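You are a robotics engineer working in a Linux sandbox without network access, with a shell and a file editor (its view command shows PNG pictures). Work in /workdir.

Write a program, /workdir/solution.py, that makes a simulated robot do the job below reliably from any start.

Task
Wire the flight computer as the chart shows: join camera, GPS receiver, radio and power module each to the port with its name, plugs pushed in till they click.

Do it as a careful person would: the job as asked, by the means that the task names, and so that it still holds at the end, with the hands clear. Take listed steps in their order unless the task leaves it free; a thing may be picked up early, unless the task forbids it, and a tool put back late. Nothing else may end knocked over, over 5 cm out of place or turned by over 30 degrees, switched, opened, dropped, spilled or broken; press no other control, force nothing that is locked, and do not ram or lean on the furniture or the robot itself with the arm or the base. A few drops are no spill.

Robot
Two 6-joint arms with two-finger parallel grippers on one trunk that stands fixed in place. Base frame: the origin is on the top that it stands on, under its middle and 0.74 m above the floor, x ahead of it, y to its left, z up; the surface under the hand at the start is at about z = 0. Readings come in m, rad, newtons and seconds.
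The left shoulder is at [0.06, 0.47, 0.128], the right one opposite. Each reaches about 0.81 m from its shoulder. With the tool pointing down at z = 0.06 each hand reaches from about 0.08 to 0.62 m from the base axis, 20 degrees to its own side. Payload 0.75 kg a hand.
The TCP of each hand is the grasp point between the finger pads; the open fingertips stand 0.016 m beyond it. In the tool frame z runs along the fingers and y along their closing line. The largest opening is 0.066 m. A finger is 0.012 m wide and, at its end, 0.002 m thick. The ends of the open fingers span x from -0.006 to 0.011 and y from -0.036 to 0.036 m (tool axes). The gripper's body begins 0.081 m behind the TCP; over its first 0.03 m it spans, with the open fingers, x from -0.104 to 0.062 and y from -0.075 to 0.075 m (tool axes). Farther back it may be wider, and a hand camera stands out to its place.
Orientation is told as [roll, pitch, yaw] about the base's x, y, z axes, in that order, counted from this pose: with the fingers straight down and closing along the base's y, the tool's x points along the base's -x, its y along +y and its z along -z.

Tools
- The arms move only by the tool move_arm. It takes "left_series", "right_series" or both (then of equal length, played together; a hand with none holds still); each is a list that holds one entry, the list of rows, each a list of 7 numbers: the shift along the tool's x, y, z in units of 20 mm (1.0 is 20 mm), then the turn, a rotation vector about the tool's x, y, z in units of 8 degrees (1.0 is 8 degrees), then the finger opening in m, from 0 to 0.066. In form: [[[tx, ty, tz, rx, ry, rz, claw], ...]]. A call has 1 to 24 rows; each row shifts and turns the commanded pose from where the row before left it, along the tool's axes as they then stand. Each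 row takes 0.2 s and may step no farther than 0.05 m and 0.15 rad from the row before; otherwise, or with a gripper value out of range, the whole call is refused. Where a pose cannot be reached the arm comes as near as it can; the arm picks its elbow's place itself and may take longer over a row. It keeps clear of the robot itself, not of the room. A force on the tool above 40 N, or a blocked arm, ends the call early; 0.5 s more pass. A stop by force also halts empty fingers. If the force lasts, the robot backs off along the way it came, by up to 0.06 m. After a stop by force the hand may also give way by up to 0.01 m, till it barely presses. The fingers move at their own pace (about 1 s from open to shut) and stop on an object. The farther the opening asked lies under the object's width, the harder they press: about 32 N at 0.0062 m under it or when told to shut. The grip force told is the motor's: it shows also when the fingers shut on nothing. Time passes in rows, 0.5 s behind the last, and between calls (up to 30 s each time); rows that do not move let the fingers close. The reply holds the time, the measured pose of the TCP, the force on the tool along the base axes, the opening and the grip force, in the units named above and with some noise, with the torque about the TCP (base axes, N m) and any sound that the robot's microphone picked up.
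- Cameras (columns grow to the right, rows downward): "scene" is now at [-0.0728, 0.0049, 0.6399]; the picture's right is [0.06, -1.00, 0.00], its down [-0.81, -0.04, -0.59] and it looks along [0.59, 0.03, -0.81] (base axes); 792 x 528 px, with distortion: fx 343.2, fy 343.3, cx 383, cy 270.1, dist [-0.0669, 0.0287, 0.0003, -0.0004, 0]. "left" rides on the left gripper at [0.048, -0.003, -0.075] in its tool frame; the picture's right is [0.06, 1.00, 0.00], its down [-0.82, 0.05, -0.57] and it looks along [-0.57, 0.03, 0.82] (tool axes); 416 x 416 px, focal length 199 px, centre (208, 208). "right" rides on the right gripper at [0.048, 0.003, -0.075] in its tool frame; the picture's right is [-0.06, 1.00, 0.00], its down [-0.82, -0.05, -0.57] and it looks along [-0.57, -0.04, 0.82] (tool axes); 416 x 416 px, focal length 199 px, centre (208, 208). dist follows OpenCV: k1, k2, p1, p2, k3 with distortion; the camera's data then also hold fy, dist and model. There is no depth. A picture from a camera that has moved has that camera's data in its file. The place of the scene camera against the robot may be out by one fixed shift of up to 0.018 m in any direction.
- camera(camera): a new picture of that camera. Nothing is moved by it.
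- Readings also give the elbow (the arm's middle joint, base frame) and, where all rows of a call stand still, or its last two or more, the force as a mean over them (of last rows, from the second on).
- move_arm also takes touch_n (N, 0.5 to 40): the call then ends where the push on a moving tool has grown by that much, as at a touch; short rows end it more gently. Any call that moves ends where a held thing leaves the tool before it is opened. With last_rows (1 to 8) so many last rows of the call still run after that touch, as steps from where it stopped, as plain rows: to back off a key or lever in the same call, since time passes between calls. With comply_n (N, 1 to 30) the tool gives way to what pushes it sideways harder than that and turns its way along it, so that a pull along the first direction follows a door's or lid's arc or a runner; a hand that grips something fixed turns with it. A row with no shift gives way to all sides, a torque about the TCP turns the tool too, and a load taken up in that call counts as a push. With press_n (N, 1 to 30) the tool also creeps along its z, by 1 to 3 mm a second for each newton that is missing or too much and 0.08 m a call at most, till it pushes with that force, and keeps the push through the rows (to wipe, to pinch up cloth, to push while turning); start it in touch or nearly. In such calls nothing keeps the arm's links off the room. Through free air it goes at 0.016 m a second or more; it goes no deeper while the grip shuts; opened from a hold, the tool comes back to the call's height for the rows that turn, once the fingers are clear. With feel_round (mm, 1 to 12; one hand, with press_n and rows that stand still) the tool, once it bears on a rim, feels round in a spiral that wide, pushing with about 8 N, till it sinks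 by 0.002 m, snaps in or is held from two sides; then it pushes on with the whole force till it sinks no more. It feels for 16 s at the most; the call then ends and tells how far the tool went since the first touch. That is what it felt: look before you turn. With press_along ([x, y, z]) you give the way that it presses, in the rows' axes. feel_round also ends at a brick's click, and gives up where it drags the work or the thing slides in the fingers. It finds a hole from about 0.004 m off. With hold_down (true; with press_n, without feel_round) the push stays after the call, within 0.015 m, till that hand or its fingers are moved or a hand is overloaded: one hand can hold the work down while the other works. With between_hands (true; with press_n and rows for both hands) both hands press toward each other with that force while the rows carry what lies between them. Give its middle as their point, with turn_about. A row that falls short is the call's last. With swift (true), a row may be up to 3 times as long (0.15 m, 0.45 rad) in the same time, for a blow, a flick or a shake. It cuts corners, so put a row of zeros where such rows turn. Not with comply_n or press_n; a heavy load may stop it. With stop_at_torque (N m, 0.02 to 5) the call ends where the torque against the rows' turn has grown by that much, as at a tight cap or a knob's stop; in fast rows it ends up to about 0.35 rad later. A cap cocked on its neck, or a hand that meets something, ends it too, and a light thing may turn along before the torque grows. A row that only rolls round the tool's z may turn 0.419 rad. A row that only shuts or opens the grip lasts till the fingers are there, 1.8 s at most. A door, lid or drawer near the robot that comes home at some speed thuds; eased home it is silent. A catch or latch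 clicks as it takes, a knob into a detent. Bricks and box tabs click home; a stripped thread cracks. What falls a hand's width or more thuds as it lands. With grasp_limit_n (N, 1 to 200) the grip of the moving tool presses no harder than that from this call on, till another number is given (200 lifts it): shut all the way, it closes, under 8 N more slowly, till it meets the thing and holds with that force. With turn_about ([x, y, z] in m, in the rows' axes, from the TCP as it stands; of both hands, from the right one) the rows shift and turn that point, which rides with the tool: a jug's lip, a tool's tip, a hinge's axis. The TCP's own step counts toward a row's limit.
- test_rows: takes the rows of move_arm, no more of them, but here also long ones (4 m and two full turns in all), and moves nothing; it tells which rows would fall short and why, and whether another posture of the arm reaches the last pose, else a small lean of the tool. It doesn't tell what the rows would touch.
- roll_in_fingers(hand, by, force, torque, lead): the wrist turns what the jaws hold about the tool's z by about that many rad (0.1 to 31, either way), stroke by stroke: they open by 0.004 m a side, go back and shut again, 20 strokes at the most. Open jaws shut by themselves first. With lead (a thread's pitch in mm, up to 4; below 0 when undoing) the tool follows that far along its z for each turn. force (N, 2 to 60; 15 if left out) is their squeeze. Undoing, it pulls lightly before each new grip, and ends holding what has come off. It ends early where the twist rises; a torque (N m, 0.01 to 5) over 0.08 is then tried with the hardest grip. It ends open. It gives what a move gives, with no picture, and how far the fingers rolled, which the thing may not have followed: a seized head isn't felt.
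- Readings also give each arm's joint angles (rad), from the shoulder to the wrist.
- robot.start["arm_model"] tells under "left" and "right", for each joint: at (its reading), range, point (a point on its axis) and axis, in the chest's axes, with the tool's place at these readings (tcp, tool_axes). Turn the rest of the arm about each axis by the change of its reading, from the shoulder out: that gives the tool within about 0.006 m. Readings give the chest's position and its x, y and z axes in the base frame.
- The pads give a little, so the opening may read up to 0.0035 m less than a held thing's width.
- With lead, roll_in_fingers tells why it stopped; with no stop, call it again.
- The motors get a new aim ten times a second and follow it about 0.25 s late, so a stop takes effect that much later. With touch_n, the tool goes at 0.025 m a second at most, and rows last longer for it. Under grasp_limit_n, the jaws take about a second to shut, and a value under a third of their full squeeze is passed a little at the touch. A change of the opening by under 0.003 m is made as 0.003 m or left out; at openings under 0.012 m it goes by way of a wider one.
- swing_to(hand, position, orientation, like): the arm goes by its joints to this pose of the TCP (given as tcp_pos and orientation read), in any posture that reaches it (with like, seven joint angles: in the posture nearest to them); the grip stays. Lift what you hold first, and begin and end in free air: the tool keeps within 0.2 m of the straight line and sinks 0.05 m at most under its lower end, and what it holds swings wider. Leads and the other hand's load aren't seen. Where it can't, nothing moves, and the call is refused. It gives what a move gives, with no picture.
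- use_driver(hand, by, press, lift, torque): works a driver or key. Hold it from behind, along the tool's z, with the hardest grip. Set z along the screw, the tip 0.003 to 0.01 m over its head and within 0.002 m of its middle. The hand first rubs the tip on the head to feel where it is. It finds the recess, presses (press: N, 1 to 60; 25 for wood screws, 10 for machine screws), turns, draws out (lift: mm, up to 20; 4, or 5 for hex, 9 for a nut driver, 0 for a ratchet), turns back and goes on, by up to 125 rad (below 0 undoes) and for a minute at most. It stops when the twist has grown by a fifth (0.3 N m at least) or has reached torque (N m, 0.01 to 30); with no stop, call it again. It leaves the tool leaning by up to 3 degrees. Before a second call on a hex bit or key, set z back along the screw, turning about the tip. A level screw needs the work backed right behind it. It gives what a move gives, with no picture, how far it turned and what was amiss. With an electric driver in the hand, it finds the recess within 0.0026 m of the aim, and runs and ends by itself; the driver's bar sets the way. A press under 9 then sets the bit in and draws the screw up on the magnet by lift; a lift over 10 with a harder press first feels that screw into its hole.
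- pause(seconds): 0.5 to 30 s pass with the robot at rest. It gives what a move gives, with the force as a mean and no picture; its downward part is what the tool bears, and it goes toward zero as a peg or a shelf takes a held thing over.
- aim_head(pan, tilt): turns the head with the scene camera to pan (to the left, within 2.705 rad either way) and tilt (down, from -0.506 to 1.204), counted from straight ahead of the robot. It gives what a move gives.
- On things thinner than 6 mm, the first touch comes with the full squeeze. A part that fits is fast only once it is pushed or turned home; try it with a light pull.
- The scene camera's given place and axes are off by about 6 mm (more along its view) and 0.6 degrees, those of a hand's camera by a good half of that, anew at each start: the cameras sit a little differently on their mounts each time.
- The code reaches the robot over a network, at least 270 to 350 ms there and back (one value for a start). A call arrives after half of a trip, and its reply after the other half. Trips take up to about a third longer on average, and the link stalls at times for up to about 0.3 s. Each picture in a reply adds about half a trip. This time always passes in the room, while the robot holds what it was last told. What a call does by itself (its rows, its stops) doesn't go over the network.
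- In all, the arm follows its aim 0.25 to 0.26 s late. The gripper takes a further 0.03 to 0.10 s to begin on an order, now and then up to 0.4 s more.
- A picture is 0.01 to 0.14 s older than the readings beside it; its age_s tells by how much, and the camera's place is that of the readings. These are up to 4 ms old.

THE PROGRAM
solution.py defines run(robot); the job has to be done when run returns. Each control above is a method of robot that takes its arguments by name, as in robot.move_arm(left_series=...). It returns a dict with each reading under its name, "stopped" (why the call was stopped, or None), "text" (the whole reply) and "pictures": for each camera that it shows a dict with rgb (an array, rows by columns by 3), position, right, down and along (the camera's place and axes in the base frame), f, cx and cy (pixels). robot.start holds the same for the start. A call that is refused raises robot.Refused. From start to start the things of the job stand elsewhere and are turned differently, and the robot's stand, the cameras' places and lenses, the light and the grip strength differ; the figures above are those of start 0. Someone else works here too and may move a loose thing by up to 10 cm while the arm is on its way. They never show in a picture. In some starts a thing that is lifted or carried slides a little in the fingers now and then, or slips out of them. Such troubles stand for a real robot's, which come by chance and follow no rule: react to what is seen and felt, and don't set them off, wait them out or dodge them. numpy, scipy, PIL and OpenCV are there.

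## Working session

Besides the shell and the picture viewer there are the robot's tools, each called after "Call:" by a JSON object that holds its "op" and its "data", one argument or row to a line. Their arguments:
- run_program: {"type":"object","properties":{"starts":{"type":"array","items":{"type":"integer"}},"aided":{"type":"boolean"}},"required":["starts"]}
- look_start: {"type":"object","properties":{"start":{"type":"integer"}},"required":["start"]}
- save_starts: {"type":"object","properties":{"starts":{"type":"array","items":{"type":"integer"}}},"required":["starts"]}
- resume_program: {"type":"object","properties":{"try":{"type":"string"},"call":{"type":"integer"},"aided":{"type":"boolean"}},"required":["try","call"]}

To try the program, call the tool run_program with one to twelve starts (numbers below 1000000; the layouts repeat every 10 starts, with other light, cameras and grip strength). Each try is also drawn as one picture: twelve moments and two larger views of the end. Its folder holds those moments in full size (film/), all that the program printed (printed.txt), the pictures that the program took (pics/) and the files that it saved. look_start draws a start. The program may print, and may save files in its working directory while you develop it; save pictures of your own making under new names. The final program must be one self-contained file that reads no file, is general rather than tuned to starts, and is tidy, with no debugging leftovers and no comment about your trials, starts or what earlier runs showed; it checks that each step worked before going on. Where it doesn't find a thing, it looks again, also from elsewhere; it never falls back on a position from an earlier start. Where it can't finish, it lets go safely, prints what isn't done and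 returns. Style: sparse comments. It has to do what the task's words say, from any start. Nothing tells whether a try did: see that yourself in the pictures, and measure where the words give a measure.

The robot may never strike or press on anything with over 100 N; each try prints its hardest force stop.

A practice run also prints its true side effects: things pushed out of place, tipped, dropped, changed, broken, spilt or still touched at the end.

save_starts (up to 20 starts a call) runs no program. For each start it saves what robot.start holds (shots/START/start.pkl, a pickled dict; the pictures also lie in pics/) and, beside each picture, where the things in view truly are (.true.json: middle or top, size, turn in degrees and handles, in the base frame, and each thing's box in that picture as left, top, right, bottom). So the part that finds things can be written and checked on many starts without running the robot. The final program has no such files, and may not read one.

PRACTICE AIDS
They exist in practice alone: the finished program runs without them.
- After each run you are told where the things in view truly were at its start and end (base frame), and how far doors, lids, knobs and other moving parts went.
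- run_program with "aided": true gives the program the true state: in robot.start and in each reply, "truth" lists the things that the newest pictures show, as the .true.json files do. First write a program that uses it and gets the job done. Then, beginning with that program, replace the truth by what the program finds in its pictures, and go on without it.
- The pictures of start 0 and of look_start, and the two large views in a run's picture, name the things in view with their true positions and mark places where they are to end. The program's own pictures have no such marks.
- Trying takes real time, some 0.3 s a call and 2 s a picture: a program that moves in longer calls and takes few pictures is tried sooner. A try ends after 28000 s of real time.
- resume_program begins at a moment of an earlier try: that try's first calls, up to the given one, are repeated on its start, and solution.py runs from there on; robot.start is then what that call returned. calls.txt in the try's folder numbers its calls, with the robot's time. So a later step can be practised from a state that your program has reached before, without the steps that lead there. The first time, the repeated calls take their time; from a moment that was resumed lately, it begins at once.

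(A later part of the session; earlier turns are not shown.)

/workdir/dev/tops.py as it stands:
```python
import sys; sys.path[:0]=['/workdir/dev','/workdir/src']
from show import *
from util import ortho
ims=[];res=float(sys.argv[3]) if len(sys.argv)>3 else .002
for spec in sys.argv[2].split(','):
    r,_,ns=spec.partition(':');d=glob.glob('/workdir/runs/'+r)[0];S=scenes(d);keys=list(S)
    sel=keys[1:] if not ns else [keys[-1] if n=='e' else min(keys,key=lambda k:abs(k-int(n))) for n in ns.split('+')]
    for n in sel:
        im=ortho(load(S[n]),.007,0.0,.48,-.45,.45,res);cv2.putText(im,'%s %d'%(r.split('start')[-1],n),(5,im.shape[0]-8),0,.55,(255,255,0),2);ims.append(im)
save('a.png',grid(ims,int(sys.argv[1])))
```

View /workdir/v/a.png

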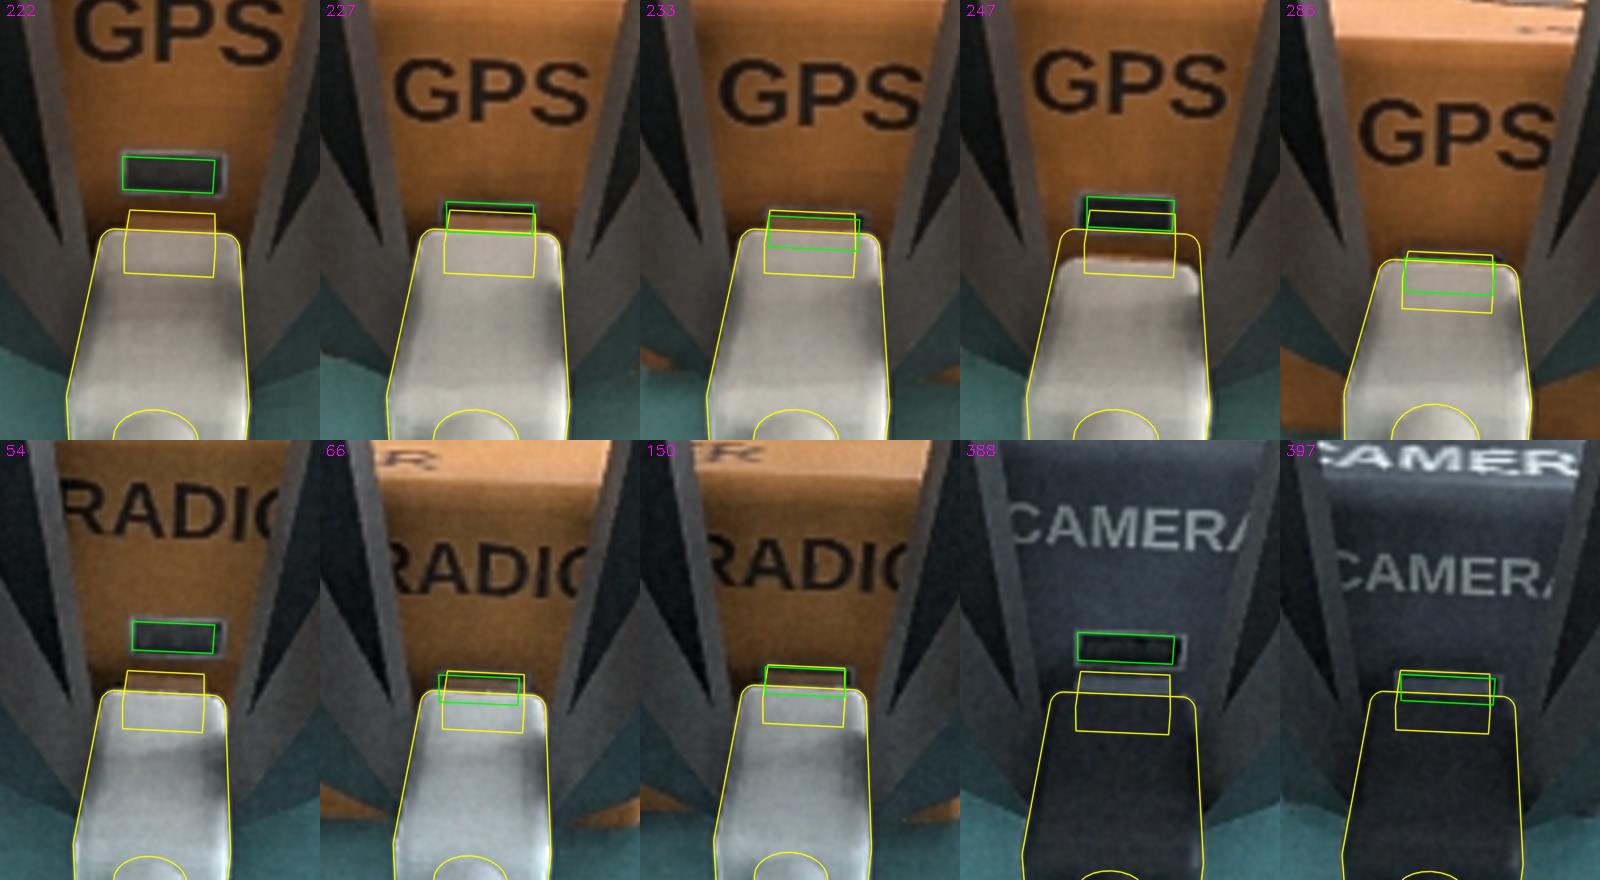

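```bash
cd /workdir; f(){ awk -v a=$2 -v b=$3 '$1>=a&&$1<=b' runs/021_start$1/trace.txt | grep -v "feel" | cut -c1-150; echo; }; f 3 342 349; f 3 544 551; f 4 204 211; f 2 240 250; f 3 71 77; f 4 465 535
```

```text
342 held 1 1 [0.1 -0.1 -0.2] [-0.1 0.3 0.2]
342 sight 0.882 [0.1 -0.6 0.1] [0.2 0.1 -0.1]
342 at [2.0 0.2 0.1]
342 push 5 [2.0 0.2 0.1] [-7.7 3.1 -3.7] w16.9
343 push 8 [4.6 -0.4 1.7] [-10.2 1.4 -0.6] w16.9
344 push 11 [5.4 -0.7 2.8] [-12.2 -0.9 -1.9] w16.9
345 push 14 [7.8 -1.0 3.4] [-15.5 2.9 -5.2] w16.9
346 TEXT ['heard: snap']
346 push 17 [9.8 -1.3 4.6] [-19.6 0.4 -3.0] w16.9
348 held 0.909 1 [-1.7 -0.1 0.5] [-0.0 0.5 0.3]
348 sight 0.856 [0.6 -1.1 -0.7] [-0.3 0.0 0.2]
348 at [7.5 0.0 5.7]

544 held 0.857 1 [-0.0 0.0 0.4] [-0.1 -1.8 0.3]
544 sight 0.867 [0.0 -0.4 0.1] [-0.1 0.0 0.1]
544 at [1.4 0.6 0.8]
544 push 5 [1.4 0.6 0.8] [-9.0 0.3 2.3] w20.0
545 push 8 [3.1 -0.0 1.2] [-9.1 -0.4 -5.8] w20.0
546 push 11 [4.1 -0.1 1.2] [-11.4 -1.5 -4.1] w20.0
547 push 14 [6.7 -0.1 2.2] [-10.8 -1.5 -8.4] w20.0
548 TEXT ['heard: snap']
548 push 17 [8.5 -0.5 2.9] [-19.1 -1.8 -2.4] w20.0
550 held 0.678 52 [-0.9 0.0 -2.2] [-0.0 7.1 0.3]
550 sight 0.83 [-0.2 -0.7 -0.5] [0.1 0.0 -0.1]
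550 at [7.9 0.3 0.1]

204 held 1 1 [0.0 -0.0 -0.1] [-0.0 0.1 -0.0]
204 sight 0.865 [-0.0 0.5 0.0] [-0.0 0.0 0.0]
204 at [0.7 -0.0 0.3]
204 push 5 [0.7 -0.0 0.3] [-4.6 -0.1 2.0] w10.8
205 push 8 [2.3 -0.1 0.4] [-6.2 1.3 -1.0] w10.8
206 push 11 [3.6 -0.1 0.5] [-8.1 1.5 -2.7] w10.8
207 push 14 [4.4 0.2 0.8] [-13.8 1.1 -0.1] w10.8
208 TEXT ['heard: snap']
208 push 17 [8.5 0.3 2.5] [-11.9 3.0 0.1] w10.8
210 held 0.987 1 [-0.6 -0.0 -1.2] [0.0 3.3 0.0]
210 sight 0.875 [-0.8 0.8 0.4] [0.1 -0.0 -0.1]
210 at [8.5 -0.9 0.5]

240 TEXT ['stopped in row 3 (left hand): the arm was blocked; the commanded pose is now the measured one']
240 push 26 [7.5 -0.6 5.8] [0.5 0.9 0.0] w17.0
247 held 0.871 1 [-2.0 -0.1 0.5] [0.0 0.7 -0.1]
247 sight 0.911 [0.1 0.6 -0.4] [0.0 -0.1 0.0]
247 at [-5.7 -1.0 0.6]

71 TEXT ['stopped in row 3 (left hand): the arm was blocked; the commanded pose is now the measured one']
71 push 20 [6.6 0.2 -6.5] [1.0 -3.3 2.1] w16.9
76 held 0.919 1 [-2.3 -0.0 1.0] [0.0 -1.9 0.0]
76 sight 0.921 [0.1 0.6 -0.1] [-0.1 -0.0 0.1]
76 at [-7.0 -0.5 1.3]

465 loose {'black': [0.61], 'white': [], 'red': [0.59, 0.59]}
465 costs b133>cam.CAM:0.17
465 connect black [208.5 133.0 7.0] 36 ('camera', 'CAMERA') left 0 0.35 True
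467 locate left ('camera', 'CAMERA') 0.913 0.914 [2.7 9.8 -3.6] [2.3 1.3 0.9]
469 spot 0.76 [10.0 7.0 0.0] 0 0.66 [-0.7 -0.5 0.4] [0.9 -0.1 -1.2]
472 spot 0.773 [3.0 2.0 0.0] 1.19 0.687 [-2.8 -4.0 2.2] [1.9 -0.5 -1.9]
479 touch [-1.2 -0.4 3.2] [-4.8 5.0 13.1] w33.2
485 lifted [-0.7 0.4 2.6] [-0.9 0.3 -3.7] w32.8
486 grip 0.02 [-9.0 0.0 18.5]
488 TEXT ['heard: pop']
490 held 0.539 52 [1.9 -0.1 -0.3] [0.1 -10.5 0.1]
490 sight 0.921 [0.5 -1.9 1.3] [0.0 -0.0 0.1]
490 at [-44.3 0.2 8.4]
490 front -1.02 9.56
490 PRINT the black plug has slid too far in the fingers
499 loose {'black': [0.7], 'white': [1.2], 'red': [0.6]}
499 costs b237>cam.CAM:0.16
499 connect black [186.0 236.5 7.0] 48 ('camera', 'CAMERA') left 0 0.35 True
501 spot 0.788 [6.0 3.0 0.0] 6 0.56 [3.9 -2.1 -3.9] [1.0 0.1 -5.1]
504 spot 0.671 [0.0 3.0 0.0] 5.12 0.612 [1.4 -6.2 2.0] [1.0 0.2 -7.3]
511 touch [1.0 0.2 2.6] [2.2 -0.8 12.8] w32.8
515 lifted [0.2 0.4 2.4] [-0.1 2.1 -1.2] w32.8
516 grip 0.02 [-8.5 0.0 18.2]
520 held 0.773 7 [-0.4 -0.4 -1.9] [0.2 -2.0 -0.1]
520 sight 0.909 [0.4 0.1 -0.0] [-0.1 -0.1 -0.1]
520 at [-46.6 -3.7 7.1]
520 front -6.99 18.1
526 held 0.82 1 [-1.8 -0.1 4.0] [0.0 -5.4 0.4]
526 sight 0.318 [-1.1 -1.5 -0.8] [0.2 0.1 0.1]
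526 at [-12.9 -0.6 -0.3]
533 TEXT ['stopped in row 1 (left hand): the arm was blocked; the commanded pose is now the measured one']
533 PRINT the left arm was stopped: stopped in row 1 (left hand): the arm was blocked; the commanded pose is now the measured one
```

```bash
cd /workdir; python3 dev/tops.py 3 021_start4:18+275+338+401+465+499 0.0018; grep "loose\|costs\|trace" runs/021_start4/trace.txt | cut -c1-170
```

```text
18 loose {'black': [1.08, 0.85], 'white': [1.23, 1.23, 1.21, 1.17], 'red': [1.13, 1.11]}
18 trace [50.0 50.0 2.4 1.3 50.0 50.0]
18 costs w-116>com.RAD:0.19
87 loose {'black': [1.07, 0.86], 'white': [1.23, 1.17, 1.16], 'red': [1.13, 1.11]}
87 trace [2.3 50.0 50.0 50.0 50.0 2.9]
87 costs w-228>rad.RAD:0.04
151 loose {'black': [1.07, 0.84], 'white': [1.22, 1.17], 'red': [1.13, 1.13]}
151 costs r-305>pow.POW:0.34
215 loose {'black': [1.08, 0.85], 'white': [1.22, 1.17], 'red': [1.14]}
215 costs r-172>com.POW:0.09
275 loose {'black': [1.06, 0.87], 'white': [1.23, 1.17], 'red': [0.62, 0.59]}
275 costs b7>com.CAM:0.39
338 loose {'black': [1.09], 'white': [1.22, 1.17], 'red': [0.61, 0.59]}
338 costs w50>com.GPS:0.22
401 loose {'black': [1.06], 'white': [1.22], 'red': [0.59]}
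401 costs w184>GPS.GPS:0.94
465 loose {'black': [0.61], 'white': [], 'red': [0.59, 0.59]}
465 costs b133>cam.CAM:0.17
499 loose {'black': [0.7], 'white': [1.2], 'red': [0.6]}
499 costs b237>cam.CAM:0.16
542 loose {'black': [], 'white': [1.18], 'red': [0.6, 0.59]}
542 costs 
```

View /workdir/v/a.png

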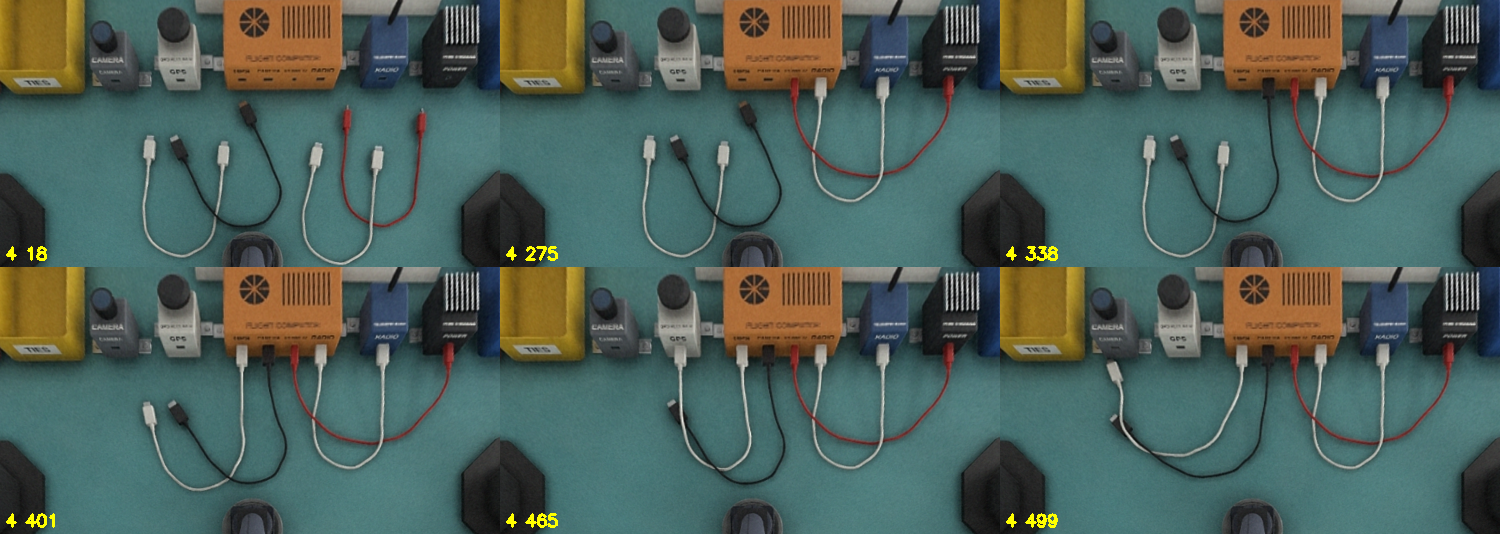

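```bash
cd /workdir; python3 dev/tops.py 4 021_start1:18+78+142+193,021_start2:18+129+188+424,021_start3:18+225+353+435,021_start3:495+617+647+e,021_start5:18+152+214+274,021_start8:18+215+329+526 0.0023
```

```text
(no output)
```

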